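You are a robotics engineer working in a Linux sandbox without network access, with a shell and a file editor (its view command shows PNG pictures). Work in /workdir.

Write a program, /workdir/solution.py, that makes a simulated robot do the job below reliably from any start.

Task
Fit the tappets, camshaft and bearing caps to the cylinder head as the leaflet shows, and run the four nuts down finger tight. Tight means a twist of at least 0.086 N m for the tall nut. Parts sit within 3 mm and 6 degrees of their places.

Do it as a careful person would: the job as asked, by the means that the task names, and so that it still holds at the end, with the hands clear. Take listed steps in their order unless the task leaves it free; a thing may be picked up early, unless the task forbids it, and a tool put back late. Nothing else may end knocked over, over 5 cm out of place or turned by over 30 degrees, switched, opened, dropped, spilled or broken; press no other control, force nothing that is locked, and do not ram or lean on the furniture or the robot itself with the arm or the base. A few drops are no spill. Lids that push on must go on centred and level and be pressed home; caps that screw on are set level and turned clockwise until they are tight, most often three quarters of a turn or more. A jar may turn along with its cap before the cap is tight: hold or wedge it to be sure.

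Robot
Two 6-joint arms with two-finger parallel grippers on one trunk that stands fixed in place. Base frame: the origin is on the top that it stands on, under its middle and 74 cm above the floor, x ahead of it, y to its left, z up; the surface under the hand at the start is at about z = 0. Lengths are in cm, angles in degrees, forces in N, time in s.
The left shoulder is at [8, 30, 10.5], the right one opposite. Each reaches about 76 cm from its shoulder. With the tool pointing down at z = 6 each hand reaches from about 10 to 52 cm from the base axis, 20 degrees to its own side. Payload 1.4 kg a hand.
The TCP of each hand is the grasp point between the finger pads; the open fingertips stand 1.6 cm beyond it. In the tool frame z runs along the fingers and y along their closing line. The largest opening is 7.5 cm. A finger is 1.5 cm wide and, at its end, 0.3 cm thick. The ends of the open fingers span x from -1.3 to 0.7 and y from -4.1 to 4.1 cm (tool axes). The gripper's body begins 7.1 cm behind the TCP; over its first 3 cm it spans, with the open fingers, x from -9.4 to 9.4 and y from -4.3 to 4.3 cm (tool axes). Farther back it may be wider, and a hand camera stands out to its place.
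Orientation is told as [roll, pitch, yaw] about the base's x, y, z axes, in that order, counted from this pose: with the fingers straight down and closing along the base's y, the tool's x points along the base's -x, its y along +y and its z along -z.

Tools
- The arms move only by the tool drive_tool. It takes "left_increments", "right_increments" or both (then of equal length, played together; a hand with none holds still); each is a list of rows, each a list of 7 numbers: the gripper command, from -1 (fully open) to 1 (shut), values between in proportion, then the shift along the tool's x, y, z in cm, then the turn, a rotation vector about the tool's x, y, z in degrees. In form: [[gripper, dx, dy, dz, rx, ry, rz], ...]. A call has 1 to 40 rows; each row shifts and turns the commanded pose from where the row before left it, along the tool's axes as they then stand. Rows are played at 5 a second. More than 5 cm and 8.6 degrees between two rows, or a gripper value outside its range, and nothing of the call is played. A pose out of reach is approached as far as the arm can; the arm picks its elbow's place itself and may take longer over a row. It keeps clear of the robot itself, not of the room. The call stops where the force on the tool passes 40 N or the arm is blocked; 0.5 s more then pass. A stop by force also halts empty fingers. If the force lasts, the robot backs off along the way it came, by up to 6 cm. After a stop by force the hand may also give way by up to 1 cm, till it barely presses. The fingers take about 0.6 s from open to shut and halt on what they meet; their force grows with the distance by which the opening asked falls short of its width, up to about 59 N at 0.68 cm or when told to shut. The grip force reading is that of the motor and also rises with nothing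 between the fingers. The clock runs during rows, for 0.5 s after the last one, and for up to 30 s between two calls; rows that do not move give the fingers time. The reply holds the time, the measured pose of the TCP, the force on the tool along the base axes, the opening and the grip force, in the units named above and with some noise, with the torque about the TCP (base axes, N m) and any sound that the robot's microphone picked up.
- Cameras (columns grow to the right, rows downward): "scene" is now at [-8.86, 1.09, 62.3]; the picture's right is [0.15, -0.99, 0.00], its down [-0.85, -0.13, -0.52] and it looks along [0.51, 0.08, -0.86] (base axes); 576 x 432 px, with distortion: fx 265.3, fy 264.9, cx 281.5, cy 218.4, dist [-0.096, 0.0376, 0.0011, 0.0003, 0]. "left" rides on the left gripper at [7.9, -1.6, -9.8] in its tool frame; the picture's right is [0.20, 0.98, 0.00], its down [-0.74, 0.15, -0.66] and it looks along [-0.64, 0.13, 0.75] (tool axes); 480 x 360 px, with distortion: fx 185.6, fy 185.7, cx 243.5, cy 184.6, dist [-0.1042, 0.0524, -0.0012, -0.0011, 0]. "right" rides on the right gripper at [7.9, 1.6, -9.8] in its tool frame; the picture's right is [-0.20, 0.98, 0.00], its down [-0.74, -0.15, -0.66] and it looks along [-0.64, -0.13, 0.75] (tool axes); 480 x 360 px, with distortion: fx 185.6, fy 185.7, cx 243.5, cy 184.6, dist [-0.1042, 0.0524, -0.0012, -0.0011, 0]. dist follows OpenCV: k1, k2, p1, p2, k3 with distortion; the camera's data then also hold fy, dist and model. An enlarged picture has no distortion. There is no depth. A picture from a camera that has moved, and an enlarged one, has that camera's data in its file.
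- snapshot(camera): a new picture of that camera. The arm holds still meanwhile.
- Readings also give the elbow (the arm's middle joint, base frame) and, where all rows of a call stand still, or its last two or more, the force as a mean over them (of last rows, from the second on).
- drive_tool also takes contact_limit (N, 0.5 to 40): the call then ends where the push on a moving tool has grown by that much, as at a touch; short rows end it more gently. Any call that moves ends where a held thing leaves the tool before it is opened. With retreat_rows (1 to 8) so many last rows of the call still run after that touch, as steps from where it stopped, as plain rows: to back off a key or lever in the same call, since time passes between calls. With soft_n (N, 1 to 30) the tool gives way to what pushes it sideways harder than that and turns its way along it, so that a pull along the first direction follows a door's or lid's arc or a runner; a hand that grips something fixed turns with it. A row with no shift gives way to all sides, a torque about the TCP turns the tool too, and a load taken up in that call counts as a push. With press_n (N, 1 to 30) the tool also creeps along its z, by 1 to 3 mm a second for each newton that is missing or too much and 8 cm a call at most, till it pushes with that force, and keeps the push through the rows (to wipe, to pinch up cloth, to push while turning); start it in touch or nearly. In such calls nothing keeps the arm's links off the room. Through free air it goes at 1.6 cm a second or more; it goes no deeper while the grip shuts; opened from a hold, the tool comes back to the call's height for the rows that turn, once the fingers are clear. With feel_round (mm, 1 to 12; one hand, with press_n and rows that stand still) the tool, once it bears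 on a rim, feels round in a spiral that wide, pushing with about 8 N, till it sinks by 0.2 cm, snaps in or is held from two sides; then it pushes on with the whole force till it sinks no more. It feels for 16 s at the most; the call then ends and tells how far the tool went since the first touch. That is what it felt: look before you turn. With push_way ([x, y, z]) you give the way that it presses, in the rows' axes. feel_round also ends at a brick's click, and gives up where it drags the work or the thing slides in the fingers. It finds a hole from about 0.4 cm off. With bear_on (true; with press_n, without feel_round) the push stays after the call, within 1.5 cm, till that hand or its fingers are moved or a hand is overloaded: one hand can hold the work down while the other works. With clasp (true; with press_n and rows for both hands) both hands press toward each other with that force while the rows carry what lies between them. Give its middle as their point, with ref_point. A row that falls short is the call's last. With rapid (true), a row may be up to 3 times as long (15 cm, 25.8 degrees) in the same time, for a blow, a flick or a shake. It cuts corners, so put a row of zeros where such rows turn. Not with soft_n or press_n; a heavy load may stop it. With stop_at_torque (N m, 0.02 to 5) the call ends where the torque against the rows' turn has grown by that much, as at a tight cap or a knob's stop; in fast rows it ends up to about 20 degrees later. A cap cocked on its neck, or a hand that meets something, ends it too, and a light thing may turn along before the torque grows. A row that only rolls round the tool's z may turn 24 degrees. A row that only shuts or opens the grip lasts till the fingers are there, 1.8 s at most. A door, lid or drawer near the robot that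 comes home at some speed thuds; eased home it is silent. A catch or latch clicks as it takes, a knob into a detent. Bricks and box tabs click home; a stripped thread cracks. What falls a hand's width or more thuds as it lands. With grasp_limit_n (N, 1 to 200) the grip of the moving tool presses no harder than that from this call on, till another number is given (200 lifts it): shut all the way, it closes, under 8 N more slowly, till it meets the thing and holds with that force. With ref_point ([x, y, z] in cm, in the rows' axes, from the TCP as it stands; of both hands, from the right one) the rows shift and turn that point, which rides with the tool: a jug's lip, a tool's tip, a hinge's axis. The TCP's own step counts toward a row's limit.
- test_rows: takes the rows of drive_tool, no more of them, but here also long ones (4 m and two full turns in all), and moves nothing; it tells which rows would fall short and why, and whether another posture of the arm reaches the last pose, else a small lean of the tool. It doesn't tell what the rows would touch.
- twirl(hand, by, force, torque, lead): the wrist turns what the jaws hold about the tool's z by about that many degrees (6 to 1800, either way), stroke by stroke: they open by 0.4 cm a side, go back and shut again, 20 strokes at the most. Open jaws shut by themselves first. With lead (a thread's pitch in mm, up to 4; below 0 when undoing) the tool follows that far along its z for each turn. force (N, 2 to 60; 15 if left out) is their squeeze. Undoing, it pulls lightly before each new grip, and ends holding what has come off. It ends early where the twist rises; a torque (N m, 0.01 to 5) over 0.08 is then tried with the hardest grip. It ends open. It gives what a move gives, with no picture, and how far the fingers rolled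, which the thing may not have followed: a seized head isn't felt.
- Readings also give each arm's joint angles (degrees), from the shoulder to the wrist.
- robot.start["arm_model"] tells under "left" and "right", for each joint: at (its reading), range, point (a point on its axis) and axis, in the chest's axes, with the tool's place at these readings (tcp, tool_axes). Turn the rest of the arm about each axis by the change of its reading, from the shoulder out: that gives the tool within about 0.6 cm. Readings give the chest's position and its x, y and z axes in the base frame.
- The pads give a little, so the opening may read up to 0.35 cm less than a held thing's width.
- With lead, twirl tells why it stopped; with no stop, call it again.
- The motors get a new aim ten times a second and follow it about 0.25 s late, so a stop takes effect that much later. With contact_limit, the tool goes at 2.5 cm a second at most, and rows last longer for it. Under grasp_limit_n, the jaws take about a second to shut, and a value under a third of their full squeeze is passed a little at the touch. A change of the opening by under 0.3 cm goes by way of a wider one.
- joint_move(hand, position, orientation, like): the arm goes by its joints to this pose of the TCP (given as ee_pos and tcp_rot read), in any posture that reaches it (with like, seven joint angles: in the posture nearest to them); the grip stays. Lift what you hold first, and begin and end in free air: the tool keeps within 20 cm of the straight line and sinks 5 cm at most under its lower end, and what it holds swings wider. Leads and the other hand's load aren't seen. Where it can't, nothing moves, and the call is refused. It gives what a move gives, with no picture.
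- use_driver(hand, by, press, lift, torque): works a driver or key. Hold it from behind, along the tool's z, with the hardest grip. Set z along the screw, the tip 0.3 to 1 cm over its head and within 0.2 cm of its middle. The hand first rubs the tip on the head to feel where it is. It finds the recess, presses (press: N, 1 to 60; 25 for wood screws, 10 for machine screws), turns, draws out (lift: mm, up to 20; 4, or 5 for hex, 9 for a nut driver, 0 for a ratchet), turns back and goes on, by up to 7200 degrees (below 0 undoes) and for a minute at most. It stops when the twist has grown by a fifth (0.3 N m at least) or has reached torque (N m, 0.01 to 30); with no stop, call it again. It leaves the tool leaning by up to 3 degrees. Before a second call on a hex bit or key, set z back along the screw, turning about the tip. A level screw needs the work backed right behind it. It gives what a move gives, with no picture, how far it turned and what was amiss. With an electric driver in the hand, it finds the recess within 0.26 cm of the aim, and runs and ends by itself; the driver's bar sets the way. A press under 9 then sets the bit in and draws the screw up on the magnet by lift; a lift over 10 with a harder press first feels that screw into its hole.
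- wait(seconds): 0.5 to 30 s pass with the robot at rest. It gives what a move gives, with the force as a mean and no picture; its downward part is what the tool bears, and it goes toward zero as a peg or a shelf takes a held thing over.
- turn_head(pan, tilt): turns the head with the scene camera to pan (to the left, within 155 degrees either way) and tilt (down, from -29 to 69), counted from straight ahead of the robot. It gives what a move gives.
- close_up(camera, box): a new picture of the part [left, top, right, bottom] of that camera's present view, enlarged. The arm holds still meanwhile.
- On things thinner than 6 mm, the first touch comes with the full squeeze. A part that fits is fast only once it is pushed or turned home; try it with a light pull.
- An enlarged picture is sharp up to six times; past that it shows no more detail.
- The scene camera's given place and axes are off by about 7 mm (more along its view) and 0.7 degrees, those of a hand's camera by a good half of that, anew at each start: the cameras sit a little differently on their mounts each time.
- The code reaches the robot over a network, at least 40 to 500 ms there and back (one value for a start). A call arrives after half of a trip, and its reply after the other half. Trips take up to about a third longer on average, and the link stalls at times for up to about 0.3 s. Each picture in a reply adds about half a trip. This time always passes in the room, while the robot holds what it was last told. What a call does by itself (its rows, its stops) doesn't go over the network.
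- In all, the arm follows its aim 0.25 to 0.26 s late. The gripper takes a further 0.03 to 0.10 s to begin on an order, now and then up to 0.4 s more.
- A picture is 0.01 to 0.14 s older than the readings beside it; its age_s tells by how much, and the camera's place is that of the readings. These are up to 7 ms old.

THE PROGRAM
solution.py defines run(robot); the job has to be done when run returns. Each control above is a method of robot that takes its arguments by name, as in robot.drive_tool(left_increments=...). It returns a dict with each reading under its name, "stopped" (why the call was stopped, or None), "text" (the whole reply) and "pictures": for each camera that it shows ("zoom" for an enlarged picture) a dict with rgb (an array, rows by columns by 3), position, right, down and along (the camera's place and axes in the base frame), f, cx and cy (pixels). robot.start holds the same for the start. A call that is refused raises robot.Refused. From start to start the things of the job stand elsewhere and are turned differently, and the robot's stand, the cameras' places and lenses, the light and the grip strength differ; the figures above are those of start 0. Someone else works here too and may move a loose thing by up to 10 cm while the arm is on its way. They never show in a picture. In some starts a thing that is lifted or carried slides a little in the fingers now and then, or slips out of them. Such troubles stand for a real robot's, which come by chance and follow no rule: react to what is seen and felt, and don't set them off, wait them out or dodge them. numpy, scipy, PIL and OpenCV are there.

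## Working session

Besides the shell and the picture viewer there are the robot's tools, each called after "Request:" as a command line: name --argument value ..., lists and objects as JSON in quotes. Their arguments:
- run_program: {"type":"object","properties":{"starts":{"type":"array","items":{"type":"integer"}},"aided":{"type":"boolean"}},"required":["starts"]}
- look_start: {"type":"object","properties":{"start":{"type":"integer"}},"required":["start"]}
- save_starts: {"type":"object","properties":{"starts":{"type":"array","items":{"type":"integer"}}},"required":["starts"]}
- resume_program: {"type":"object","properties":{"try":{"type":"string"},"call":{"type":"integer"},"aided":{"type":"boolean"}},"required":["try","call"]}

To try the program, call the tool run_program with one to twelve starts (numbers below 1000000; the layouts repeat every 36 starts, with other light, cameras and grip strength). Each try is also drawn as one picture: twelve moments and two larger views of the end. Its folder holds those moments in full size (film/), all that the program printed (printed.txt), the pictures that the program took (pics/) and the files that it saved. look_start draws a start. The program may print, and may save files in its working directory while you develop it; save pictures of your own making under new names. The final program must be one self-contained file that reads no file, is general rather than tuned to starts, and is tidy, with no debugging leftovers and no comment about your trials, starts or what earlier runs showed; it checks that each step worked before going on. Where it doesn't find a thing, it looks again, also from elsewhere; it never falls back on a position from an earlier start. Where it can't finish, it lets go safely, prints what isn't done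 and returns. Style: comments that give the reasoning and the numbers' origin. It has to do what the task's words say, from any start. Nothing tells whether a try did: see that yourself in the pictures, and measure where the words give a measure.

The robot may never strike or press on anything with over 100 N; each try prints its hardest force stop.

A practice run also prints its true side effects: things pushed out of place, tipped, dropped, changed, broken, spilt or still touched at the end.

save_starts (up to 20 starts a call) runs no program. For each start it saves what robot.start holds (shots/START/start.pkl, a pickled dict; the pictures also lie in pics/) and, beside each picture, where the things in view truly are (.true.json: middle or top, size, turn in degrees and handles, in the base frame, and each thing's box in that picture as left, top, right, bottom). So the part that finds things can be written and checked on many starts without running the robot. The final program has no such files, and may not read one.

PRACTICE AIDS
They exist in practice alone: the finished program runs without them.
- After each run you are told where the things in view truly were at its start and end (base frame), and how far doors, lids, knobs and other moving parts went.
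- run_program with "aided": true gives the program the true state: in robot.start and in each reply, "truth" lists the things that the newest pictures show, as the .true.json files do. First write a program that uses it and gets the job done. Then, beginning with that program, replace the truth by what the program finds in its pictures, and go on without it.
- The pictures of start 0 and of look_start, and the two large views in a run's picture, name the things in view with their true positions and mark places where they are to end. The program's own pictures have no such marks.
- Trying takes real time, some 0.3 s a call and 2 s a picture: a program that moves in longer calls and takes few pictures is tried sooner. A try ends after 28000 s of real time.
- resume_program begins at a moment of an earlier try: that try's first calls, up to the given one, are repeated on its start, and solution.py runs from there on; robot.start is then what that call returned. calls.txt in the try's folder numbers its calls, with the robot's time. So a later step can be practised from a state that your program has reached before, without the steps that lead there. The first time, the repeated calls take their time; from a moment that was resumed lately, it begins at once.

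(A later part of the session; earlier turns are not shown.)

```bash
cd /workdir && cat src/c_models.py src/d_chain.py
```

```text
# ---------------------------------------------------------------- the things, as measured in close-ups (cm)

DECK, RIM, TOWER_TOP, STUD_TOP = 6.0, 7.3, 9.92, 12.98  # heights on the head above the mat
TOWER_Y, STUD_X, STUD_RADIUS = 6.0, 2.8, 0.49
BORES = {-9.6: 1.228, -2.4: 1.477, 2.4: 1.477, 9.6: 1.228}  # place along the head: radius
REST = pose((13.0, -1.0, 3.7))  # where the wooden rest holds the camshaft, in the head's axes


class Head:
    """Origin on the mat between the middle bores, y toward the black slot, the ports toward -x."""

    def __init__(self):
        self.solids = [box((-5.5, 5.5), (-11.2, 14.0), (0, 5.0)), box((-4.4, 4.4), (-12.3, 15.1), (0, 5.0))]
        for y in (-TOWER_Y, TOWER_Y):
            self.solids.append(box((-4.08, 4.08), (y - 1.07, y + 1.07), (5, TOWER_TOP - 1.16)))
            for s in (-1, 1):
                self.solids.append(box((s * 1.16, s * 4.08), (y - 1.07, y + 1.07), (5, TOWER_TOP)))
                self.solids.append(drum((s * STUD_X, y, TOWER_TOP), (s * STUD_X, y, STUD_TOP), STUD_RADIUS))
        # What also stands in a hand's way: deck, plate with its bolts, ports and the rings round the bores.
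        self.plate = box((-6, 6), (-15, 17.5), (0, 0.7))
        self.bulk = self.solids[2:] + [self.plate, box((-5.6, 5.6), (-12.4, 15.2), (0, 5.1)),
                                       box((-4.9, 4.9), (-11.8, 14.6), (0, DECK))]
        self.bulk += [drum((x, y, 0), (x, y, 1.4), 0.9, 8) for x in (-4.6, 4.6) for y in (-13.7, 16.3)]
        self.bulk += [box((-7.0, 0), (y - 2, y + 2), (0, 5.1)) for y in (-7.2, 7.2)]
        self.bulk += [drum((0, y, DECK), (0, y, RIM), r + 0.55) for y, r in BORES.items()]

    def edges(self, eye):
        e = Edges()
        e.prism([(-6.03, -15), (5.9, -15), (5.9, 17.47), (-6.03, 17.47)], 0.11, 0.7, eye, RED, None, "plate", 0.63, 0.3)
        for x in (-5.595, 5.54):
            e.line((x, -10.4, 5.04), (x, 13.2, 5.04), -x * X, ANY, "body", 0.63)
        for y in (-12.39, 15.19):
            e.line((-3.6, y, 5.04), (3.6, y, 5.04), -y * Y, ANY, "body", 0.63)
        e.prism([(-3.49, 12.11), (3.45, 12.11), (3.45, 13.89), (-3.49, 13.89)], DECK, DECK + 0.01, eye,
                DARK, DARK, "slot", 0.37, 0.15)
        for y, r in BORES.items():
            e.circle((0, y, RIM), r, DARK, f"bore {y}", 32)
            e.circle((0, y, RIM), r + 0.545, ANY, "boss", 24)
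        for y, s in itertools.product((-TOWER_Y, TOWER_Y), (-1, 1)):
            top = [(s * x, y + w, TOWER_TOP) for x, w in ((1.14, -1.085), (4.075, -1.085), (4.075, 1.085), (1.14, 1.085))]
            for i, corner in enumerate(top):
                e.line(corner, top[i - 1], X, ANY, "tower", 0.37)
            for corner in top[1:3]:
                e.line((*corner[:2], DECK + 0.3), corner, X, ANY, "tower", 0.47)
            foot = np.array([s * STUD_X, y, 0])
            e.flanks(foot + (TOWER_TOP + 0.2) * Z, foot + (STUD_TOP - 0.2) * Z, STUD_RADIUS, eye, ANY, "stud", 0.31)
            e.circle(foot + STUD_TOP * Z, 0.393, ANY, "stud top", 12)
        return e


TOOL_DOWN = np.diag([-1.0, 1.0, -1.0])
FINGER_TIP, FINGER_FRONT = 1.525, 0.624


def pinch(lean, at):
    """A tool pose that closes along y, its hand leaning toward its camera, the fingertips reaching down to `at`."""
    R = about(Y, -lean) @ TOOL_DOWN
    return pose(np.add(at, 0.6 * abs(np.sin(np.radians(lean))) * Z) - R @ [0.04, 0, FINGER_TIP], R)


def yaws(step, span=360):
    return np.array([flat_pose(0, 0, 0, yaw) for yaw in range(0, span, step)])


def plain(model):
    """The model as seen against metal or the fingers, where its outline has no green to go by."""
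    twin = copy.copy(model)
    twin.outline = ANY if model.outline is NOT_GREEN else model.outline
    return twin


class Grips:
    """The tool's poses on a part (`holds`), how unwelcome each is, the part's `width` between the fingers,
    and the `turns` of the part that give as good a hold again."""

    def __init__(self, holds, efforts, width, turns):
        self.holds, self.efforts = np.array(holds), np.broadcast_to(efforts, len(holds))
        self.width, self.turns = width, turns


def grips_from_above(points, width, turns, lie=np.eye(4)):
    """The hand leans as far as the gripper's body (one way) and its camera (the other) stay off the mat."""
    leans = (0, 8, 15, 22, 30, 38, -8, -15, -22, -30)
    return Grips([inv(lie) @ pinch(lean, point) for point in points for lean in leans],
                 np.tile(np.abs(leans) / 30, len(points)), width, turns)


def grips_all_round(middle, width, turns):
    """Across a round part, from any side. The hand can't swing through a full right angle near the mat, so a part
    is let go while still tilted, by less than would tip it back (42 degrees for the small tappet)."""
    return Grips([pose(middle, about(Y, angle)) @ pinch(0, -0.3 * Z) for angle in range(-180, 180, 6)], 0.0, width, turns)


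def on_floor(model, R):
    """A model turned by R, with its lowest point on the mat."""
    return pose(-(corners_of(model.solids) @ R.T)[:, 2].min() * Z, R)


# A part's model also has `lies`: its resting poses on the mat, upright first, each with the yaw after which it
# repeats. Its `righting` gives, for a pose other than upright, the grips to use, the poses in which to let it go
# (with the lie that it then falls into), and lies in which it may wait between two moves.


class Tappet:
    """Origin in the middle of its foot, z up. Both rims are chamfered, and the top carries a disc."""

    height, foot_chamfer, top_chamfer = 2.6, 0.175, 0.05

    def __init__(self, name, radius):
        self.name, self.radius = name, radius
        self.solids = [drum((0, 0, 0), (0, 0, self.height), radius)]
        self.outline = ANY  # its polished side mirrors the mat
        self.middle, self.length = self.height / 2 * Z, 4.0
        self.grips = grips_from_above([(0, 0, 1.1)], 2 * radius, yaws(15))
        self.lies = [(np.eye(4), 0), (on_floor(self, about(Y, 90)), 360), (on_floor(self, about(Y, 180)), 0)]

    def righting(self, T):
        ends = [(on_floor(self, about(Y, tilt)), np.eye(4)) for tilt in (0, 10, 18, 26)]
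        return grips_all_round(self.middle, 2 * self.radius, yaws(15)), ends, [self.lies[1][0]]

    def edges(self, eye):
        e, r = Edges(), self.radius
        e.flanks(0.3 * Z, (self.height - 0.2) * Z, r, eye, self.outline, "flank", 0.15)

        def facing(out):
            return out @ eye > r

        for z, inward, chamfer in ((0.0, 1, self.foot_chamfer), (self.height, -1, self.top_chamfer)):
            seen = (z - eye[2]) * inward > 0
            e.circle((z + inward * chamfer) * Z, r, ANY if seen else self.outline, "shoulder", 40, keep=facing)
            if seen:
                e.circle(z * Z, r - chamfer - 0.005, self.outline, "end", 40, keep=lambda out: out @ eye < -r)
        if eye[2] > self.height:
            e.circle((self.height + 0.03) * Z, r - 0.295, ANY, "disc", 36, keep=facing if r > 1.3 else None)
        return e


class Nut:
    """Origin in the middle of its foot, z up, two flats facing y."""

    name, height, across, hole = "nut", 1.4, 1.7, 0.528

    def __init__(self):
        self.corners = ring_points((0, 0, 0), self.across / np.sqrt(3), 6)
        self.solids = [Solid(np.r_[self.corners, self.corners + self.height * Z])]
        self.outline = BRASS
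        self.middle, self.length = self.height / 2 * Z, 2.5
        self.grips = grips_from_above([(0, 0, 0.35)], self.across, yaws(60))
        self.lies = [(np.eye(4), 60), (on_floor(self, about(X, 90)), 180)]

    def righting(self, T):
        """On its side it shows its corners to the fingers. Either face may come up."""
        ends = [(on_floor(self, about(Y, flip + tilt)), np.eye(4)) for flip in (0, 180) for tilt in (0, 10, 18, 26)]
        return grips_all_round(self.middle, self.across + 0.15, yaws(30)), ends, [self.lies[1][0]]

    def edges(self, eye):
        e = Edges()
        e.prism(self.corners[:, :2], 0, self.height, eye, self.outline, ANY, "hex", 0.12)
        if not 0 <= eye[2] <= self.height:
            e.circle(self.height * (eye[2] > 0) * Z, self.hole, ANY, "hole", 20)
        return e


class Cap:
    """Origin in the middle of its foot, z up, x through both holes."""

    name, height, length, width, hole, arch = "cap", 1.8, 8.15, 2.19, 0.55, 1.13

    def __init__(self):
        self.solids = [box((-self.length / 2, self.length / 2), (-self.width / 2, self.width / 2), (0, self.height))]
        self.outline = NOT_GREEN
        self.middle = self.height / 2 * Z
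        # Beside the arch, for the camshaft's collars leave the fingers no room in the middle.
        self.grips = grips_from_above([(-2.5, 0, 0.45), (2.3, 0, 0.45)], self.width, yaws(180))
        self.lies = [(np.eye(4), 180), (on_floor(self, about(X, 90)), 360), (on_floor(self, about(X, 180)), 180)]

    def righting(self, T):
        """Too long to be gripped by its ends, it is rolled sideways past its tipping point, a face at a time."""
        roll = 90 * round(np.degrees(np.arctan2(T[2, 1], T[2, 2])) / 90)
        lie, on_side = on_floor(self, about(X, roll)), roll % 180 != 0
        lie = pose(-apply(lie, self.middle) * [1, 1, 0]) @ lie
        grips = [grips_from_above([(x, 0, 0.9) for x in (-1.8, 1.8)], self.height if on_side else self.width,
                                  None, flat_pose(0, 0, 0, yaw) @ lie) for yaw in (0, 180)]
        grips = Grips(np.concatenate([g.holds for g in grips]), np.tile(grips[0].efforts, 2), grips[0].width, np.eye(4)[None])
        steps = [-np.sign(roll) * 53] if on_side else [-61, 61] if roll else [0]
        return grips, [(on_floor(self, about(X, roll + step)), on_floor(self, about(X, roll + 90 * np.sign(step))))
                       for step in steps], [lie]

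    def edges(self, eye):
        a, b = self.length / 2, self.width / 2
        e = Edges()
        e.prism([(-a, -b), (a, -b), (a, b), (-a, b)], 0, self.height, eye, self.outline, ANY, "block", 0.23)
        e.drop(lambda p: (np.abs(p[:, 0]) < self.arch + 0.1) & (p[:, 2] < 0.1))
        if abs(eye[1]) > b:
            e.circle((0, np.sign(eye[1]) * b, 0), self.arch, ANY, "arch", 36, Y, keep=lambda out: out[:, 2] > 0.1)
        if not 0 <= eye[2] <= self.height:
            for x in (-STUD_X, STUD_X):
                e.circle((x, 0, self.height * (eye[2] > 0)), self.hole, ANY, "hole", 20)
        return e


class Camshaft:
    """Origin on its axis midway between the journals, y toward the sprocket, the noses up to either side."""

    name = "camshaft"
    shaft, journal, collar, heel, sprocket = 0.89, 1.1, 1.465, 1.345, 2.75  # radii
    tail, wheel, half_journal, half_lobe, collar_out = -10.85, (12.75, 13.25), 1.2, 0.6, 1.41
    nose, nose_out = 0.55, 1.39  # the radius of a lobe's nose, and its middle's distance from the axis
    lobes = {-9.6: -70, -2.4: 70, 2.4: -70, 9.6: 70}  # place: the nose's angle from upright

    def __init__(self):
        self.solids = [drum(self.tail * Y, 13.4 * Y, self.shaft), drum(*np.outer(self.wheel, Y), self.sprocket)]
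        self.solids += [drum((y - self.half_journal) * Y, (y + self.half_journal) * Y, self.journal) for y in (-TOWER_Y, TOWER_Y)]
        self.collars = [TOWER_Y - self.collar_out, TOWER_Y + self.collar_out]
        self.solids += [drum((y - 0.12) * Y, (y + 0.12) * Y, self.collar - 0.03) for y in self.collars]
        self.profiles = [self.profile(y, angle) for y, angle in self.lobes.items()]
        self.solids += [Solid(np.r_[p[::2] - self.half_lobe * Y, p[::2] + self.half_lobe * Y]) for p, _ in self.profiles]
        self.outline = NOT_GREEN
        # On the bare shaft between the middle lobes, from any side and either way round.
        # The more the hand leans, the farther on its tips go, to keep the fingers' edges off both lobes.
        ways = list(itertools.product(range(-180, 180, 10), (-90, 90), (10, 17, 25, 35)))
        holds = [pose(R=about(Y, roll) @ about(Z, yaw)) @ pinch(lean, (lean / 20 - 1, 0, -0.8)) for roll, yaw, lean in ways]
        self.grips = Grips(holds, [abs(lean - 17) / 30 for _, _, lean in ways], 2 * self.shaft, np.eye(4)[None])
        self.middle, self.length = Y, 24.3
        self.lies = [(self.on_mat(0), 360)]

    def righting(self, T):
        """It stays put in any roll that has the round back of its last lobe on the mat."""
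        lies = [self.on_mat(roll) for roll in range(-50, 91, 20)]
        return self.grips, [(lie, lie) for lie in lies], lies

    def on_mat(self, roll):
        """On the mat it rests on its sprocket and its last lobe."""
        low = -(self.profiles[0][0] @ about(Y, roll)[2]).min()
        slope = (self.sprocket - low) / (self.wheel[0] + 9.6)
        return pose((low + 9.6 * slope) * Z, turn(slope * X) @ about(Y, roll))

    def profile(self, y, angle):
        """Points round a lobe and their outward directions: heel, flank, nose, flank."""
        flank = np.arccos((self.heel - self.nose) / self.nose_out)
        angles = np.r_[np.linspace(flank, 2 * np.pi - flank, 22), [-flank] * 3, np.linspace(-flank, flank, 8), [flank] * 3]
        out = np.c_[np.sin(angles), 0 * angles, np.cos(angles)]
        share = np.r_[[0] * 22, 0.25, 0.5, 0.75, [1] * 8, 0.75, 0.5, 0.25][:, None]
        points = (1 - share) * self.heel * out + share * (self.nose_out * Z + self.nose * out)
        return y * Y + points @ about(Y, angle).T, out @ about(Y, angle).T

    def edges(self, eye):
        e = Edges()

        def facing(out):
            return out @ eye > self.collar

        e.flanks((self.tail + 0.2) * Y, self.wheel[0] * Y, self.shaft, eye, self.outline, "shaft", 0.3)
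        for y in (-TOWER_Y, TOWER_Y):
            e.flanks((y - 1) * Y, (y + 1) * Y, self.journal, eye, self.outline, "journal", 0.2)
        for side in (-1, 1):
            e.circle((side * self.half_journal - TOWER_Y) * Y, self.journal, ANY, "journal end", 24, Y, facing)
        for y in self.collars:
            e.circle((y + 0.045 * np.sign(y - eye[1])) * Y, self.collar, ANY, "collar", 30, Y, facing)
        for points, out in self.profiles:
            lit = ((eye - points) * out).sum(1)
            for end in (-self.half_lobe, self.half_lobe):
                seen = (lit > 0) | ((eye[1] - points[0, 1] - end) * end > 0)
                e.add(points[seen] + end * Y, np.cross(Y, out[seen]), -out[seen], ANY, "lobe end")
            for i in np.flatnonzero(lit * np.roll(lit, 1) < 0):
                p = (points[i] * lit[i - 1] - points[i - 1] * lit[i]) / (lit[i - 1] - lit[i])
                e.line(p - 0.45 * Y, p + 0.45 * Y, -out[i], self.outline, "lobe side", 0.149)
        return e


def rest_solids():
    """The wooden rest in the head's axes: a bolted board and two blocks with cheeks."""
    solids = [box((-3.2, 3.2), (-8, 8), (-3.7, -2.5))]
    for y in (-TOWER_Y, TOWER_Y):
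        solids.append(box((-2.3, 2.3), (y - 0.7, y + 0.7), (-3.7, -1.15)))
        solids += [box((s * 1.2, s * 2.3), (y - 0.7, y + 0.7), (-3.7, 0.0)) for s in (-1, 1)]
    return moved(solids, REST)


class Leaflet:
    """A card that leans back over its foot. Origin under its middle, the printed side toward -x."""

    width, depth, height, ridge = 42.0, 19.3, 26.5, 5.0

    def __init__(self):
        w, d = self.width / 2, self.depth / 2
        self.solids = [Solid([(x, y, z) for y in (-w, w) for x, z in ((-d, 0), (d, 0), (self.ridge, self.height))])]

    def edges(self, eye):
        w, d = self.width / 2, self.depth / 2
        e = Edges()
        e.line((-d, -w, 0), (-d, w, 0), Z, BRIGHT, "foot", 1.0)
        e.line((self.ridge, -w, self.height), (self.ridge, w, self.height), -Z, BRIGHT, "ridge", 1.0)
        for s in (-1, 1):
            e.line((-d, s * w, 0), (self.ridge, s * w, self.height), -s * Y, BRIGHT, "side", 0.7)
        return e


# Cross-sections of a finger in the tool's axes: z, x of its slanting back edge, thickness.
FINGER = np.array([(FINGER_TIP, -0.55, 0.29), (-1.0, -2.7, 0.75), (-3.0, -4.6, 1.55), (-5.0, -7.5, 2.6), (-6.7, -9.4, 2.7)])


class Fingers:
    """Both fingers at an opening, in the tool's axes."""

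    def __init__(self, opening):
        self.half = opening / 2
        self.solids = []
        self.screens = [Solid([(x, s * (self.half + y), z) for z, back, thick in FINGER[i:i + 2]
                               for x in (back, FINGER_FRONT) for y in (0, thick)])
                        for s in (-1, 1) for i in range(len(FINGER) - 1)]

    def edges(self, eye):
        e = Edges()
        for s in (-1, 1):
            def stretch(a, b, inner, start, end, n):
                a, b = (np.array([x, s * (self.half + y), z]) for x, y, z in (a, b))
                e.add(a + np.linspace(start, end, n)[:, None] * (b - a), unit(b - a), inner, DARK, "finger")
            stretch((FINGER_FRONT, 0.29, 1.5), (FINGER_FRONT, 0.618, -0.3), -s * Y, 0.2, 0.9, 10)
            stretch((FINGER_FRONT, 0.407, -0.3), (FINGER_FRONT, 2.175, -4.5), -s * Y, 0.25, 0.8, 16)
            stretch((FINGER_FRONT, 0.1, FINGER_TIP), (FINGER_FRONT, 0.25, FINGER_TIP), -Z, 0.2, 0.8, 3)
            if s * eye[1] < self.half - 0.3:
                stretch((-0.5, 0.006, 1.6), (-2.7, 0.046, -1.0), X, 0.15, 0.9, 12)
                stretch((0.7, 0.006, FINGER_TIP), (-0.5, 0.006, FINGER_TIP), -Z, 0.2, 0.7, 5)
        return e


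# ---------------------------------------------------------------- kinematics

REAL_JOINTS = [0, 1, 3, 4, 5, 6]  # the third of the seven readings has no axis


def spin(axis, degrees):
    """Rotation matrices about axis 0, 1 or 2 for an array of angles."""
    a = np.radians(degrees)
    R = np.zeros(np.shape(a) + (3, 3))
    i, j = (axis + 1) % 3, (axis + 2) % 3
    R[..., axis, axis] = 1
    R[..., i, i] = R[..., j, j] = np.cos(a)
    R[..., j, i] = np.sin(a)
    R[..., i, j] = -np.sin(a)
    return R


def poses(p, R):
    T = np.zeros(np.broadcast_shapes(p.shape[:-1], R.shape[:-2]) + (4, 4))
    T[..., :3, :3], T[..., :3, 3], T[..., 3, 3] = R, p, 1
    return T


class Chain:
    """One arm: a turntable, three hinges in one upright plane, a sideways hinge and a roll.

    The lengths come from the robot's own arm model. All methods take arrays of postures or poses.
    One arm's readings count some joints the other way round; here both count alike.
    """

    def __init__(self, start, side):
        model = start["arm_model"][side]
        at, points, axes, limits = (np.array(model[key], float)[REAL_JOINTS]
                                    for key in ("at", "point", "axis", "range"))
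        points += start["chest position"]
        tool_axes = np.array(model["tool_axes"], float)
        sense = np.sign([axes[0, 2], 1, 1, 1, axes[4] @ tool_axes[0], axes[5] @ tool_axes[2]])
        middle = np.array([0, 0, 0, 0, 90, 0])
        at = middle + sense * (at - middle)
        self.limits = np.sort(middle + sense * (limits.T - middle), axis=0).T
        self.base = np.r_[points[0, :2], 0]
        shoulder, elbow, wrist, side_hinge = (points[1:5] - self.base) @ spin(2, at[0])
        self.shoulder = shoulder * [1, 0, 1]
        self.upper, self.fore = np.linalg.norm(elbow - shoulder), np.linalg.norm(wrist - elbow)
        self.bend = at[1] + at[2] - yaw_of((wrist - elbow)[[2, 0]])
        self.neck = (side_hinge - wrist) @ spin(1, at[1:4].sum())[:, 2]
        self.reach = np.zeros(3)
        bare = self.tool(at)
        self.reach = (np.add(model["tcp"], start["chest position"]) - bare[:3, 3]) @ bare[:3, :3]

    def frame(self, q):
        """Shoulder, elbow, wrist hinge and wrist centre, and the tool's axes."""
        q = np.asarray(q, float)
        table = spin(2, q[..., 0])
        upper = q[..., 1]
        neck = upper + q[..., 2] + q[..., 3]
        joints = [self.base + table @ self.shoulder]
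        for length, tilt in ((self.upper, upper), (self.fore, upper + q[..., 2] - self.bend), (self.neck, neck)):
            joints.append(joints[-1] + length * (table @ spin(1, tilt))[..., 2])
        R = table @ spin(1, neck - 180) @ TOOL_DOWN @ spin(0, q[..., 4] - 90) @ spin(2, q[..., 5])
        return np.stack(joints, -2), R

    def tool(self, q):
        joints, R = self.frame(q)
        return poses(joints[..., 3, :] + R @ self.reach, R)

    def solve(self, T):
        """The elbow-up posture for tool poses; not a number where the arm is too short."""
        R = T[..., :3, :3]
        centre = T[..., :3, 3] - R @ self.reach - self.base
        table = np.degrees(np.arctan2(centre[..., 1], centre[..., 0]))
        R = spin(2, -table) @ R
        neck = np.degrees(np.arctan2(R[..., 0, 2], R[..., 2, 2])) % 360
        R = TOOL_DOWN @ spin(1, 180 - neck) @ R
        sideways = 90 + np.degrees(np.arctan2(-R[..., 1, 2], R[..., 2, 2]))
        roll = np.degrees(np.arctan2(-R[..., 0, 1], R[..., 0, 0]))
        out = np.hypot(centre[..., 0], centre[..., 1]) - self.shoulder[0] - self.neck * np.sin(np.radians(neck))
        up = centre[..., 2] - self.shoulder[2] - self.neck * np.cos(np.radians(neck))
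        with np.errstate(invalid="ignore"):
            knee = np.arccos((out ** 2 + up ** 2 - self.upper ** 2 - self.fore ** 2) / (2 * self.upper * self.fore))
        upper = np.degrees(np.arctan2(out, up)
                           - np.arctan2(self.fore * np.sin(knee), self.upper + self.fore * np.cos(knee)))
        elbow = np.degrees(knee) + self.bend
        return np.stack([table, upper, elbow, neck - upper - elbow, sideways, roll], -1)

    def room(self, q):
        """Degrees left to the nearest joint limit."""
        return np.nan_to_num(np.minimum(q - self.limits[:, 0], self.limits[:, 1] - q).min(-1), nan=-99)

    def jacobian(self, q):
        """Shift (cm) and turn (rad) of the tool in base axes for a radian of each joint, 6 x 6."""
        joints, R = self.frame(q)
        hinge = spin(2, q[0])[:, 1]
        axes = np.array([Z, hinge, hinge, hinge, (R @ spin(2, -q[5]))[:, 0], R[:, 2]])
        points = np.array([self.base, *joints, joints[3]])
        return np.r_[np.cross(axes, joints[3] + R @ self.reach - points).T, axes.T]


def read_pose(reply, side):
    R = Rotation.from_euler("xyz", reply[side + "_tcp_rot"], degrees=True).as_matrix() @ TOOL_DOWN
    return pose(reply[side + "_ee_pos"], R)
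```

```bash
cd /workdir && cat src/e_arm.py src/f_eyes.py src/g_cell.py
```

```text
# ---------------------------------------------------------------- the arm: its bulk and its motion

class Trouble(Exception):
    """A step did not work out; whoever catches it looks again and tries anew."""


def finger_balls():
    """Balls (x, y, z, radius) that fill one finger, y counted from its inner face."""
    balls, z = [], FINGER_TIP - 0.15
    while z > FINGER[-1, 0]:
        back, thick = (np.interp(-z, -FINGER[:, 0], FINGER[:, i]) for i in (1, 2))
        r, step = thick / 2, max(0.4, 0.55 * thick)
        xs = np.linspace(back + r, FINGER_FRONT - r, 2 + int((FINGER_FRONT - back - thick) / step))
        balls += [(x, r, z, r) for x in xs]
        z -= step
    return np.array(balls)


FINGER_BALLS = finger_balls()
# The gripper's plate and motor, and the camera on its stalk, from the robot's description.
HAND_BALLS = np.array([(x, y, -8.7, 2.0) for x in (-7.6, -5.3, -3, -0.7) for y in (-2.6, 0, 2.6)]
                      + [(-4.4, 0, z, 3.4) for z in (-11.5, -14, -16.6)]
                      + [(x, 0, -12, 1.8) for x in (0.5, 3, 5.5)])
CAMERA_RADIUS, LINK_RADIUS = 2.4, 3.8


def balls_of(model, step=0.45):
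    """Points (x, y, z, 0) spread over the edges of a model's solids."""
    points = []
    for solid in model.solids:
        for face in ConvexHull(solid.corners).simplices:
            for a, b in itertools.combinations(solid.corners[face], 2):
                points += list(np.linspace(a, b, 2 + int(np.linalg.norm(b - a) / step)))
    points = np.array(points)
    points = points[np.unique(np.floor(points / step), axis=0, return_index=True)[1]]
    return np.c_[points, np.zeros(len(points))]


def clearance(centres, radii, solids, floor=0.0, enough=3.0):
    """For each row of balls the least gap to the solids and the level `floor`, counted up to `enough`."""
    flat = centres.reshape(-1, 3)
    gaps = np.minimum(centres[..., 2] - radii - floor, enough).ravel()
    radii = np.broadcast_to(radii, centres.shape[:-1]).ravel()
    rise = flat[:, 2] - radii - enough
    order = np.argsort(rise)
    for solid in solids:
        low, high = solid.corners.min(0), solid.corners.max(0)
        near = order[:np.searchsorted(rise, high[2], sorter=order)]
        for axis in (1, 0):
            near = near[np.abs(flat[near, axis] - (low[axis] + high[axis]) / 2)
                        < (high[axis] - low[axis]) / 2 + radii[near] + enough]
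        if len(near):
            outside = np.linalg.norm(np.maximum(np.maximum(low - flat[near], flat[near] - high), 0), axis=1)
            inside = solid.distance(flat[near])
            gaps[near] = np.minimum(gaps[near], np.where(outside > 0, np.maximum(outside, inside), inside) - radii[near])
    return gaps.reshape(centres.shape[:-1]).min(-1)


def line_of(a, b, step=1.5):
    """Postures from a to b, without a, about `step` cm apart at the hand."""
    n = 1 + int(np.abs((b - a) * LEVERS).sum() / step)
    return np.linspace(a, b, n + 1)[1:]


LEVERS = np.radians([40, 35, 30, 22, 17, 10])  # cm that the hand's far parts move for a degree of each joint
FRICTION = np.array([0.22, 0.62, 0.5, 0.3, 0.38, 0.35])  # degrees by which each joint trails its command
PLAY = np.array([0.135, 0, 0, 0, 0.035, 0.04])  # degrees by which a link trails its motor; weight holds the others
STIFFNESS = np.array([80, 80, 80, 10, 10, 10]) * 100 * np.pi / 180  # N cm for a degree off the command
WIDEST = 7.5


class Arm:
    """One arm. Postures are in motor degrees; tool poses are true ones, as far as the calibration knows."""

    def __init__(self, robot, side):
        self.robot, self.side = robot, side
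        self.chain = Chain(robot.start, side)
        self.q = self.first_q = self.chain.solve(read_pose(robot.start, side))
        self.play = np.zeros(6)
        self.note(robot.start)
        self.aim = self.q.copy()  # the commanded posture, which the robot keeps but does not tell
        self.asked = WIDEST
        self.told_mount = inv(read_pose(robot.start, side)) @ View(robot.start["pictures"][side]).read
        self.mount = self.told_mount
        self.errors = np.zeros(13)  # six joint offsets, the give of four joints under the hand's weight, a shift
        self.load = None  # the balls of a held thing, in the tool's axes
        self.weight, self.weight_at = 0.0, np.zeros(3)

    def note_pose(self, T):
        q = self.chain.solve(T)
        self.q, self.play = q, np.clip(self.play - (q - self.q), -PLAY, PLAY)

    def note(self, reply):
        self.note_pose(read_pose(reply, self.side))
        self.opening = reply[self.side + "_opening"]
        self.force = np.array(reply[self.side + "_contact_force"])
        self.moment = np.array(reply[self.side + "_moment"])

    def bent(self, q, errors=None):
        """The true joint angles at motor angles q."""
        errors = self.errors if errors is None else errors
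        joints, R = self.chain.frame(q)
        hand = joints[..., 3, :] + 6 * R[..., 2]
        hinge = spin(2, q[..., 0])[..., 1]
        axes = np.stack([hinge, hinge, hinge, (R @ spin(2, -q[..., 5]))[..., 0]], -2)
        levers = (np.cross(hand[..., None, :] - joints, -Z) * axes).sum(-1)
        true = q + errors[:6]
        true[..., 1:5] += errors[6:10] * levers
        return true

    def tool(self, q=None, errors=None):
        errors = self.errors if errors is None else errors
        return pose(errors[10:]) @ self.chain.tool(self.bent(self.q + self.play if q is None else q, errors))

    def posture(self, T):
        q = true = self.chain.solve(pose(-self.errors[10:]) @ T)
        for _ in range(2):
            q = true - (self.bent(q) - q)
        return q

    def balls(self, q, opening, load=None):
        """Centres (postures x balls x 3) and radii of the balls that fill the hand, and centres along the arm."""
        fingers = [FINGER_BALLS * [1, s, 1, 1] + [0, s * opening / 2, 0, 0] for s in (-1, 1)]
        own = np.concatenate(fingers + [HAND_BALLS, [np.r_[self.mount[:3, 3], CAMERA_RADIUS]]]
                             + ([] if load is None else [load]))
        joints, R = self.chain.frame(self.bent(np.atleast_2d(q)))
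        joints += self.errors[10:]
        hand = joints[:, 3:] + (own[:, :3] + self.chain.reach) @ R.transpose(0, 2, 1)
        links = [np.linspace(joints[:, i], joints[:, i + 1], n, axis=1) for i, n in ((0, 6), (1, 7), (2, 2))]
        return hand, own[:, 3], np.concatenate(links, 1)

    def gaps(self, q, solids, opening=None, load=None, tips=0.0):
        """For each posture the least gap to the solids and the mat, and from the hand to its own arm.

        The fingertips and the load are credited with `tips` cm above the mat, where they are meant to come near it.
        """
        hand, radii, links = self.balls(q, self.opening if opening is None else opening, load)
        floor = np.where(radii < 0.4, -tips, 0.0)
        own = [self.chain.base + z * Z for z in (2, 6, 10)]
        own = np.concatenate([np.broadcast_to(own, (len(links), 3, 3)), links[:, :5]], 1)
        apart = np.linalg.norm(hand[:, ::2, None] - own[:, None], axis=-1).min(-1) - radii[::2]
        return np.minimum.reduce([clearance(hand, radii, solids, floor), clearance(links[:, 2:], LINK_RADIUS, solids),
                                  apart.min(-1) - LINK_RADIUS - 2.5])

    def solids(self, q=None):
        """This arm as others have to see it."""
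        q = self.q if q is None else q
        joints = self.chain.frame(self.bent(q))[0] + self.errors[10:]
        T = self.tool(q)
        links = [drum(a - 4 * unit(b - a), b + 4 * unit(b - a), 4.8, 8) for a, b in zip(joints, joints[1:])]
        hand = [box((-9.4, 1), (-6.5, 6.5), (-19, -5)), drum(self.mount[:3, 3] + X, (0, 0, -12), 2.6, 8)]
        foot = drum(self.chain.base, self.chain.base + 13 * Z, 5.5, 8)
        return [foot] + links + moved(hand + Fingers(self.opening).screens, T)

    def give(self, q, force, point=(0, 0, 0)):
        """Degrees by which the command must lead q for a point of the tool to bear with that force (N)."""
        arm = self.chain.tool(q)[:3, :3] @ np.asarray(point, float)
        return self.chain.jacobian(q).T @ np.r_[force, np.cross(arm, force)] / STIFFNESS

    def command(self, q):
        """The command that holds the arm at q with its load."""
        return q + self.give(q, self.weight * Z, self.weight_at) if self.weight else q

    def drive(self, aims, openings=None, step=3.0, **options):
        """Play commanded postures, in rows of at most `step` cm. Tells whether the robot stopped early."""
        path, asked = [self.aim], []
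        for i, aim in enumerate(aims):
            aim = np.clip(aim, self.chain.limits[:, 0] + 0.2, self.chain.limits[:, 1] - 0.2)
            self.asked = self.asked if openings is None else openings[i]
            for n in itertools.count(1):
                part = np.linspace(path[-1], aim, n + 1)
                T = self.chain.tool(part)
                d = np.array([gap(a, b) for a, b in zip(T, T[1:])])
                if np.linalg.norm(d[:, :3], axis=1).max() < step and np.linalg.norm(d[:, 3:], axis=1).max() < np.radians(8.4):
                    break
            path += list(part[1:])
            asked += [self.asked] * n
        T = self.chain.tool(np.array(path))
        rows = [[1 - 2 * w / WIDEST, *d[:3], *np.degrees(d[3:])] for w, d in zip(asked, map(gap, T, T[1:]))]
        for first in range(0, len(rows), 40):
            chunk = np.array(rows[first:first + 40]).tolist()
            reply = self.robot.drive_tool(**{self.side + "_increments": chunk}, **options)
            self.note(reply)
            self.aim = path[first + len(chunk)]
            if reply["stopped"] or "out of reach" in reply["text"]:
                slipped = self.load is not None and "left the tool" in reply["text"]
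                self.weight *= not slipped
                self.aim = self.command(self.q)  # after a stop the command lies about where the tool is
                if slipped:
                    raise Trouble("a part slipped out of the fingers")
                return True
        return False

    def glide(self, postures, step=3.0, **options):
        """Move along postures; each joint's command leads by its friction, so that it arrives."""
        aims, before = [], self.q + self.play
        lead = np.clip(self.aim - self.command(before), -FRICTION, FRICTION)
        for q in postures:
            moves = np.abs(q - before) > 0.12
            lead = np.where(moves, (FRICTION + PLAY) * np.sign(q - before), 0.7 * lead)
            aims.append(self.command(q) + lead)
            before = np.where(moves, q, before)
        return self.drive(aims, step=step, **options)

    def straight(self, T, step=1.5, **options):
        """Move the tool in a straight line to T."""
        start = self.tool()
        d = gap(start, T)
        n = 1 + int(max(np.linalg.norm(d[:3]) / step, np.degrees(np.linalg.norm(d[3:])) / 6))
        postures = self.posture(np.array([nudge(start, d * (i + 1) / n) for i in range(n)]))
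        if np.isnan(postures).any():
            raise Trouble("a straight move leaves the arm's reach")
        return self.glide(postures, step=2 * step, **options)

    def settle(self, T, tolerance=0.06, tries=4):
        """Come to rest at T in free air. A dying shake frees each joint from its friction."""
        q = self.posture(T)
        if np.isnan(q).any():
            raise Trouble("a pose is out of the arm's reach")
        for _ in range(tries):
            rest = self.command(q)
            self.drive([rest + (-1) ** i * FRICTION * (2 - 0.17 * i) for i in range(8)] + [rest])
            # The arm now stands at its command, so a difference is an error in what we hold the command to be.
            off, self.play = self.q - q, np.zeros(6)
            self.aim = self.aim + np.where(np.abs(off) > FRICTION, 0.9, 0.4) * off
            miss = self.tool()[:3, 3] - T[:3, 3]
            if np.linalg.norm(miss * [1, 1, 0.4]) < tolerance:
                break

    def land(self, T, tolerance=0.06, tries=5):
        """Come down onto T. The joints stop short by their friction, but by the same each time that they come
        from the same side: so back off and come again, with the miss taken off."""
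        q = self.posture(T)
        back = self.posture(up(T, 0.7)) - q
        if np.isnan(back).any():
            raise Trouble("a pose is out of the arm's reach")
        back = np.where(back < 0, -1, 1) * np.maximum(np.abs(back), 0.5)
        lead = -np.sign(back) * (FRICTION + PLAY)
        for _ in range(tries):
            rest = self.command(q)
            self.drive([rest + back - lead] * 2 + [rest + back / 2 + lead, rest + lead, rest + lead])
            lead -= 0.5 * (self.q + self.play - q)
            if np.linalg.norm((self.tool() - T)[:3, 3] * [1, 1, 0.15]) < tolerance:
                break

    def push(self, start, end, step=0.4, **options):
        """Go on as far as from one tool pose to the other, the command keeping its present lead."""
        d = gap(start, end)
        n = 1 + int(max(np.linalg.norm(d[:3]) / step, np.degrees(np.linalg.norm(d[3:])) / 6))
        postures = self.posture(np.array([nudge(start, d * i / n) for i in range(n + 1)]))
        if np.isnan(postures).any():
            raise Trouble("a straight move leaves the arm's reach")
        return self.drive(self.aim + postures[1:] - postures[0], **options)

    def lower(self, T):
        """Push down to the height of T. Where friction or a rim holds the tool back, the command goes on by up to
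        7 mm, which is about 6 N. Tells how far above T the tool has stayed."""
        for most in (np.inf, 0.35, 0.35):
            above = self.tool()[2, 3] - T[2, 3]
            if above > 0.15:
                self.push(up(T, above), up(T, above - min(above, most)), 0.3)
        return self.tool()[2, 3] - T[2, 3]

    def grip(self, opening, rows=4, **options):
        self.drive([self.aim] * rows, [opening] * rows, **options)

    def unload(self):
        """Leave the load's weight to what it rests on, or the hand would spring up as it opens."""
        if self.weight:
            bearing = self.command(self.q) - self.q
            self.weight = 0.0
            self.drive(np.linspace(self.aim, self.aim - bearing, 5))

    def route(self, goal, solids, margin=1.5):
        """Corner postures of a free way to the goal, or None. Near its ends it may be as tight as they are."""
        start, rng = self.q, np.random.default_rng(0)
        ends = self.gaps(np.array([start, goal]), solids, load=self.load)

        def free(corners):
            q = np.concatenate([line_of(a, b) for a, b in zip([start] + corners, corners)])
            far = [np.abs((q - end) * LEVERS).sum(1) for end in (start, goal)]
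            need = np.minimum(margin, np.minimum(ends[0] + 0.1 * far[0], ends[1] + 0.1 * far[1]) - 0.25)
            return all((self.gaps(q[i::3], solids, load=self.load) >= need[i::3]).all() for i in range(min(3, len(q))))

        if free([goal]):
< truncated lines 288-345 >
...re() if camera is None else camera), points)
        xy = q[..., :2] / np.maximum(q[..., 2:], 1e-3)
        r2 = np.minimum((xy ** 2).sum(-1, keepdims=True), 1.5)
        pixels = self.c + self.f * xy * (1 + self.bulge[0] * r2 + self.bulge[1] * r2 ** 2)
        return pixels, (q[..., 2] > 2) & ((pixels > 0) & (pixels < self.size)).all(-1)

    def zoom(self, points, margin=0.0, widest=1.0):
        """A close-up of the points with `margin` cm round them, at most that share of the picture wide."""
        points = np.atleast_2d(points)
        pixels, shown = self.pixels(points)
        if not shown.any():
            raise Trouble(f"the {self.name} camera does not face what it should look at")
        low, high = pixels[shown].min(0), pixels[shown].max(0)
        pad = 2 * margin * self.f / np.linalg.norm(points[shown].mean(0) - self.where()[:3, 3])
        size = self.size * np.clip(((high - low + pad) / self.size).max(), 1 / 6, widest)
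        corner = np.clip((low + high - size) / 2, 0, self.size - size)
        frame = [int(round(v)) for v in (*corner, *(corner + size))]
        return self.develop(self.robot.close_up(camera=self.name, box=frame)["pictures"]["zoom"])


def loosened(info, T, shift, degrees):
    """What is known of a model at T in a camera's axes, if that camera is itself unsure by so much."""
    A = adjoint(inv(T))
    return np.linalg.inv(np.linalg.inv(info + 1e-3 * np.eye(6)) + A @ np.linalg.inv(prior_of(shift, degrees)) @ A.T)


class Calibration:
    """Joint errors, camera mounts and the head's place, solved together from all sightings so far."""

    # How far each unknown may be off at first: joint offsets (degrees; the wrist has the large ones), their give
    # (degrees for a cm of the hand's lever), the arm's place (cm), and a camera's place (cm) and turn (degrees).
    ARM = np.r_[0.5, 0.4, 0.5, 2.5, 2.5, 3.0, 0.004, 0.004, 0.008, 0.015, [0.2] * 3, [0.35] * 6]
    GIVE = np.array([0.013, 0.013, 0.013, 0.045])
    POLE = np.r_[0.6, 0.6, 1.0, [0.6] * 3]

    def __init__(self, eyes, head):
        self.eyes, self.first_head, self.head = eyes, head, head
        self.spans = {"left": slice(0, 19), "right": slice(19, 38), "scene": slice(38, 44)}
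        self.scale = np.r_[self.ARM, self.ARM, self.POLE, 3.0, 3.0, 5.0]
        self.x = np.zeros(len(self.scale))
        self.sightings = {name: [] for name in eyes}

    def add(self, view, fit, of_head=True):
        """A fit of the head or, in a hand's camera, of that hand's fingers."""
        slack = (0.02, 0.05) if not of_head else (0.05, 0.17) if view.eye.arm else (0.1, 0.1)
        weight = np.linalg.cholesky(loosened(fit.info, fit.T, *slack)).T
        self.sightings[view.eye.name].append((view.q if view.eye.arm else view.read, inv(fit.T), weight, of_head))

    def unpack(self, x, name):
        """A camera's joint errors and mount, and the head's pose."""
        values = x * self.scale
        own, arm = values[self.spans[name]], self.eyes[name].arm
        mount = nudge(arm.told_mount if arm else np.eye(4), np.r_[own[-6:-3], np.radians(own[-3:])])
        if arm:  # the readings are right where the arm first stood, whatever the offsets are
            own[6:10] += self.GIVE
            own[10:13] += (arm.chain.tool(arm.first_q) - arm.chain.tool(arm.first_q + own[:6]))[:3, 3]
        return own[:-6], mount, self.first_head @ flat_pose(values[-3], values[-2], 0, values[-1])

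    def misses(self, x, name):
        errors, mount, head = self.unpack(x, name)
        arm = self.eyes[name].arm
        at, seen, weight, of_head = (np.array(column) for column in zip(*self.sightings[name]))
        carrier = arm.tool(at, errors) if arm else at
        D = seen @ np.where(of_head[:, None, None], np.linalg.inv(carrier @ mount) @ head, inv(mount))
        return np.einsum("nij,nj->ni", weight, np.c_[D[:, :3, 3], turn_of(D[:, :3, :3])])

    def solve(self):
        n = len(self.x)
        for _ in range(5):
            A, b = np.eye(n), -self.x
            for name in (name for name in self.eyes if self.sightings[name]):
                miss = self.misses(self.x, name)
                trust = 1 / (1 + (miss ** 2).sum(1) / 30)  # a sighting that disagrees with the rest counts less
                J = np.zeros(miss.shape + (n,))
                for i in np.r_[self.spans[name], n - 3:n]:
                    J[..., i] = (self.misses(self.x + 1e-4 * np.eye(n)[i], name) - miss) / 1e-4
                A += np.einsum("s,sij,sik->jk", trust, J, J)
                b = b - np.einsum("s,sij,si->j", trust, J, miss)
            self.x = self.x + np.linalg.solve(A, b)
        for name, eye in self.eyes.items():
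            errors, mount, self.head = self.unpack(self.x, name)
            if eye.arm:
                eye.arm.errors, eye.arm.mount = errors, mount
            else:
                eye.error = mount


# ---------------------------------------------------------------- the work cell: what stands where

SIDES = {"left": 1, "right": -1}
# The camera's pole with its foot, and the plates that the arms stand on.
STAND = [drum((0, 0, 0), (0, 0, 5), 5.3, 12), drum((0, 0, 0), (-8, 0, 36), 2.6, 8)]
STAND += [box((1.5, 9.1), (y - 10.2, y + 10.2), (0, 0.8)) for y in (-30, 30)]
# Until the parts are found, any spot of the mat may hold one, the camshaft's sprocket being the tallest.
ANY_PART = [box((-20, 80), (-80, 80), (0, 5.5))]


def on_plane(view, pixels, z):
    """Where the rays through the pixels meet the level z, and which of them go down at all."""
    rays = view.ray(pixels) @ view.pose[:3, :3].T
    down = rays[..., 2] < -0.05
    return view.pose[:3, 3] + rays * ((z - view.pose[2, 3]) / np.minimum(rays[..., 2], -0.05))[..., None], down


def grid_of(view):
    return np.stack(np.meshgrid(np.arange(view.size[0]), np.arange(view.size[1])), -1)


def head_in(view, model):
    """The head in a view from the pole, found by the two red ends of its plate."""
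    r, g, b = np.log(view.soft(0.6) + 12).transpose(2, 0, 1)
    red = cv2.dilate(((r - g > 0.35) & (g - b < 0.3)).astype(np.uint8), np.ones((2, 2)))
    ends = [(x, y, 0.6) for x in np.arange(-5.5, 6) for y in (-14.3, -13.3, 15.9, 16.9)]
    beside = [(x, y, 0.6) for x in np.arange(-5.5, 6) for y in (-18, -6, 8, 20.5)]
    places = np.array([(x, y, 0) for x in np.arange(5, 55.0) for y in np.arange(-35, 36.0)])
    ranked = []
    for yaw in range(0, 180, 5):
        pixels = view.pixel(apply(inv(view.pose), places[:, None] + np.r_[ends, beside] @ about(Z, yaw).T))
        u, v = np.clip(np.rint(pixels).astype(int), 0, view.size - 1).transpose(2, 0, 1)
        hits = red[v, u].reshape(len(places), 2, -1, 4).mean(2)
        # Each end counts by its root, so that two half hidden ends beat one patch of something red.
        score = np.sqrt(hits[:, 0, :2].mean(1)) + np.sqrt(hits[:, 0, 2:].mean(1)) - 2 * hits[:, 1].mean(1)
        ranked.append((score.max(), yaw, places[score.argmax()]))
    guesses = [inv(view.pose) @ pose(place, about(Z, yaw)) @ T for _, yaw, place in sorted(ranked, key=lambda r: -r[0])[:5]
               for T in (np.eye(4), flat_pose(0, 2.5, 0, 180))]
    return search(view, model, guesses, prior_of((3, 3, 1), (1, 1, 6)), 4.0, tries=6)


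def levelled(T):
    """The nearest pose that stands upright on the mat."""
    return flat_pose(T[0, 3], T[1, 3], 0, yaw_of(T[:3, 0]))


def tool_poses(arm, points, lean, side, roll):
    """Tool poses at the points: the tip leans outward and sideways, and the tool is rolled about itself."""
    bearing = np.degrees(np.arctan2(*(points - arm.chain.base)[:, 1::-1].T))
    return poses(points, spin(2, bearing) @ spin(1, -lean) @ TOOL_DOWN @ spin(0, side) @ spin(2, roll))


def parked(arm, bearing=20.0):
    """The arm folded up over its own corner, turned outward by the bearing."""
    return np.array([SIDES[arm.side] * bearing, -25, 115, 65, 90, 0])


class Part:
    """A loose part: lying at `rests`, or held by `arm` at `held` in the tool's axes."""

    def __init__(self, model, rests):
        self.model, self.rests = model, rests
        self.arm = self.held = None
        self.place = None  # its place on the head, once it is fitted there
        self.tight = False

    @property
    def pose(self):
        return self.arm.tool() @ self.held if self.arm else self.rests

    def solids(self):
        return moved(self.model.solids, self.pose)


class Cell:
    """The robot and everything it knows of the table."""

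    def __init__(self, robot):
        self.robot = robot
        self.arms = {side: Arm(robot, side) for side in SIDES}
        self.eyes = {side: Eye(robot, side, arm) for side, arm in self.arms.items()}
        self.eyes["scene"] = Eye(robot, "scene")
        self.head_model, self.leaflet_model = Head(), Leaflet()
        self.calibration = self.leaflet = self.mat = None
        self.parts = []
        self.unknown = ANY_PART
        self.rng = np.random.default_rng(1)

    @property
    def head(self):
        return self.calibration.head

    def fixtures(self):
        solids = list(STAND)
        if self.calibration:
            solids += moved(self.head_model.bulk + rest_solids(), self.head)
        if self.leaflet is not None:
            solids += moved(self.leaflet_model.solids, self.leaflet)
        if self.mat is not None:  # a wall stands along the mat's far edge
            far = min(apply(inv(self.head), self.mat.corners)[:, 0].max(), 47.0) - 1
            solids.append(box((far, far + 10), (-120, 120), (0, 120)).moved(self.head))
        return solids

    def other(self, arm):
        return next(other for other in self.arms.values() if other is not arm)

    def obstacles(self, arm, but=None, others=None):
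        """All that is in an arm's way; `others` is a posture that the other arm will have by then."""
        loose = [s for part in self.parts if part is not but and not part.arm for s in part.solids()]
        return self.fixtures() + loose + self.unknown + self.other(arm).solids(others)

    def park(self, arm, bearing=20.0):
        goal = parked(arm, bearing)
        if np.abs(arm.q - goal).max() > 3:
            arm.travel(goal, self.obstacles(arm), 2.5)

    def aim_scene(self, pan, tilt=60.0):
        self.robot.turn_head(pan=float(pan), tilt=float(tilt))
        return self.eyes["scene"].snapshot()

    def find_head(self):
        eye = self.eyes["scene"]
        for pan in (0, 30, -30, 60, -60):
            view = self.aim_scene(pan)
            fit = head_in(view, self.head_model)
            if fit.score < 0.55:
                continue
            rough = view.pose @ fit.T
            view = eye.zoom(apply(rough, self.head_model.plate.corners), 5.0)
            guesses = [inv(view.pose) @ rough @ T for T in (np.eye(4), flat_pose(0, 2.5, 0, 180))]
            fit = search(view, self.head_model, guesses, prior_of(2, 2), 2.0)
            if fit.score > 0.6:
                self.calibration = Calibration(self.eyes, levelled(view.pose @ fit.T))
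                self.calibration.add(view, fit)
                self.calibration.solve()
                return
        raise Trouble("the cylinder head is not to be seen")

    def sight_fingers(self, arm):
        """Pin the hand camera's place against the open fingers."""
        model = Fingers(arm.opening)
        tips = [(x, s * model.half, z) for s in (-1, 1) for x, z in ((0.6, 1.5), (-2.7, -1), (0.6, -4))]
        view = self.eyes[arm.side].zoom(apply(arm.tool(), tips), 1.5)
        T = inv(arm.mount)
        reach = 1.2 * view.f / np.linalg.norm(T[:3, 3])
        starts = [swung(view, T, shift) for _, shift in best_shifts(view, model, T, reach, count=2)]
        fit = max((fit_edges(view, model, start, prior_of(0.4, 0.4), 12, (), T) for start in starts + [T]),
                  key=lambda fit: fit.score)
        if fit.score > 0.6:
            self.calibration.add(view, fit, of_head=False)
        return fit

    def screens(self, view, but=None):
        """What may hide things from a view, in its camera's axes."""
        solids = [s for part in self.parts if part is not but for s in part.solids()]
        return moved(solids, inv(view.pose)) + view.fingers

    def sight_head(self, arm, near=None, unsure=False):
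        """Fit the head in a hand's camera, note the sighting, and give the head's pose as this arm has it."""
        eye = self.eyes[arm.side]
        if near is None:
            view = eye.zoom(apply(self.head, self.head_model.edges(10 * Z).arrays()[0]), 1.0, 0.7 if unsure else 0.5)
        else:
            view = eye.zoom(near, 7.0, 0.5)
        T, screens = inv(view.pose) @ self.head, self.screens(view)
        middle = apply(inv(T), view.ray(view.size / 2) * np.linalg.norm(apply(T, 7 * Z)) * 0.9)
        if unsure:  # the roll joint has the largest error
            guesses = [inv(arm.mount) @ pose(R=about(Z, roll)) @ arm.mount @ T for roll in (0, -3, 3, -6, 6)]
            fit = search(view, self.head_model, guesses, prior_of(2, 4), 4.0, screens, point=middle)
        else:
            fit = search(view, self.head_model, [T], prior_of(0.7, 1.5), 1.0, screens, 2, middle)
        self.shown(view, self.head_model, fit, screens)  # dev
        if fit.score < 0.6 or fit.count < 100:
            return None
        self.calibration.add(view, fit)
        return view.pose @ fit.T

    def calibrate(self, arm, count=6):
        """Look at the head from postures that differ as much as they can, at first from well away."""
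        self.sight_fingers(arm)
        n, rng, eye = 1500, self.rng, self.eyes[arm.side]
        points = apply(self.head, rng.uniform((-18, -22, 4), (8, 22, 22), (n, 3)))
        q = arm.posture(tool_poses(arm, points, rng.uniform(-5, 40, n), rng.normal(0, 10, n), rng.uniform(-100, 100, n)))
        q = q[arm.chain.room(q) > 3]
        marks = apply(self.head, [(x, y, 8) for x in (-4, 4) for y in (-11, -6, 0, 6, 13)])
        cameras = arm.tool(q) @ arm.mount
        facing = np.array([np.mean(np.abs(eye.pixels(marks, C)[0] / eye.size - (0.5, 0.35)).max(1) < 0.27) for C in cameras])
        q = q[(facing > 0.55) & (cameras[:, 2, 3] > 17)]
        done = []
        for _ in range(2 * count):
            solids = self.obstacles(arm)
            margin = 2.9 if len(done) < 2 else 2.0
            unlike = np.min([np.linalg.norm((q - p) / [20, 15, 20, 15, 10, 50], axis=1) for p in done], axis=0) \
                if done else arm.tool(q)[:, 2, 3]
            unlike[arm.gaps(q, solids) < margin] = -1
            if len(done) == count or unlike.max() < 0:
                break
            goal, q = q[unlike.argmax()], np.delete(q, unlike.argmax(), 0)
            if arm.route(goal, solids, margin) is None:
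                continue
            arm.travel(goal, solids, margin)
            if self.sight_head(arm, unsure=len(done) < 4) is not None:
                done.append(goal)
                self.calibration.solve()
        if len(done) < 3:
            raise Trouble(f"the {arm.side} camera does not make out the head")
```

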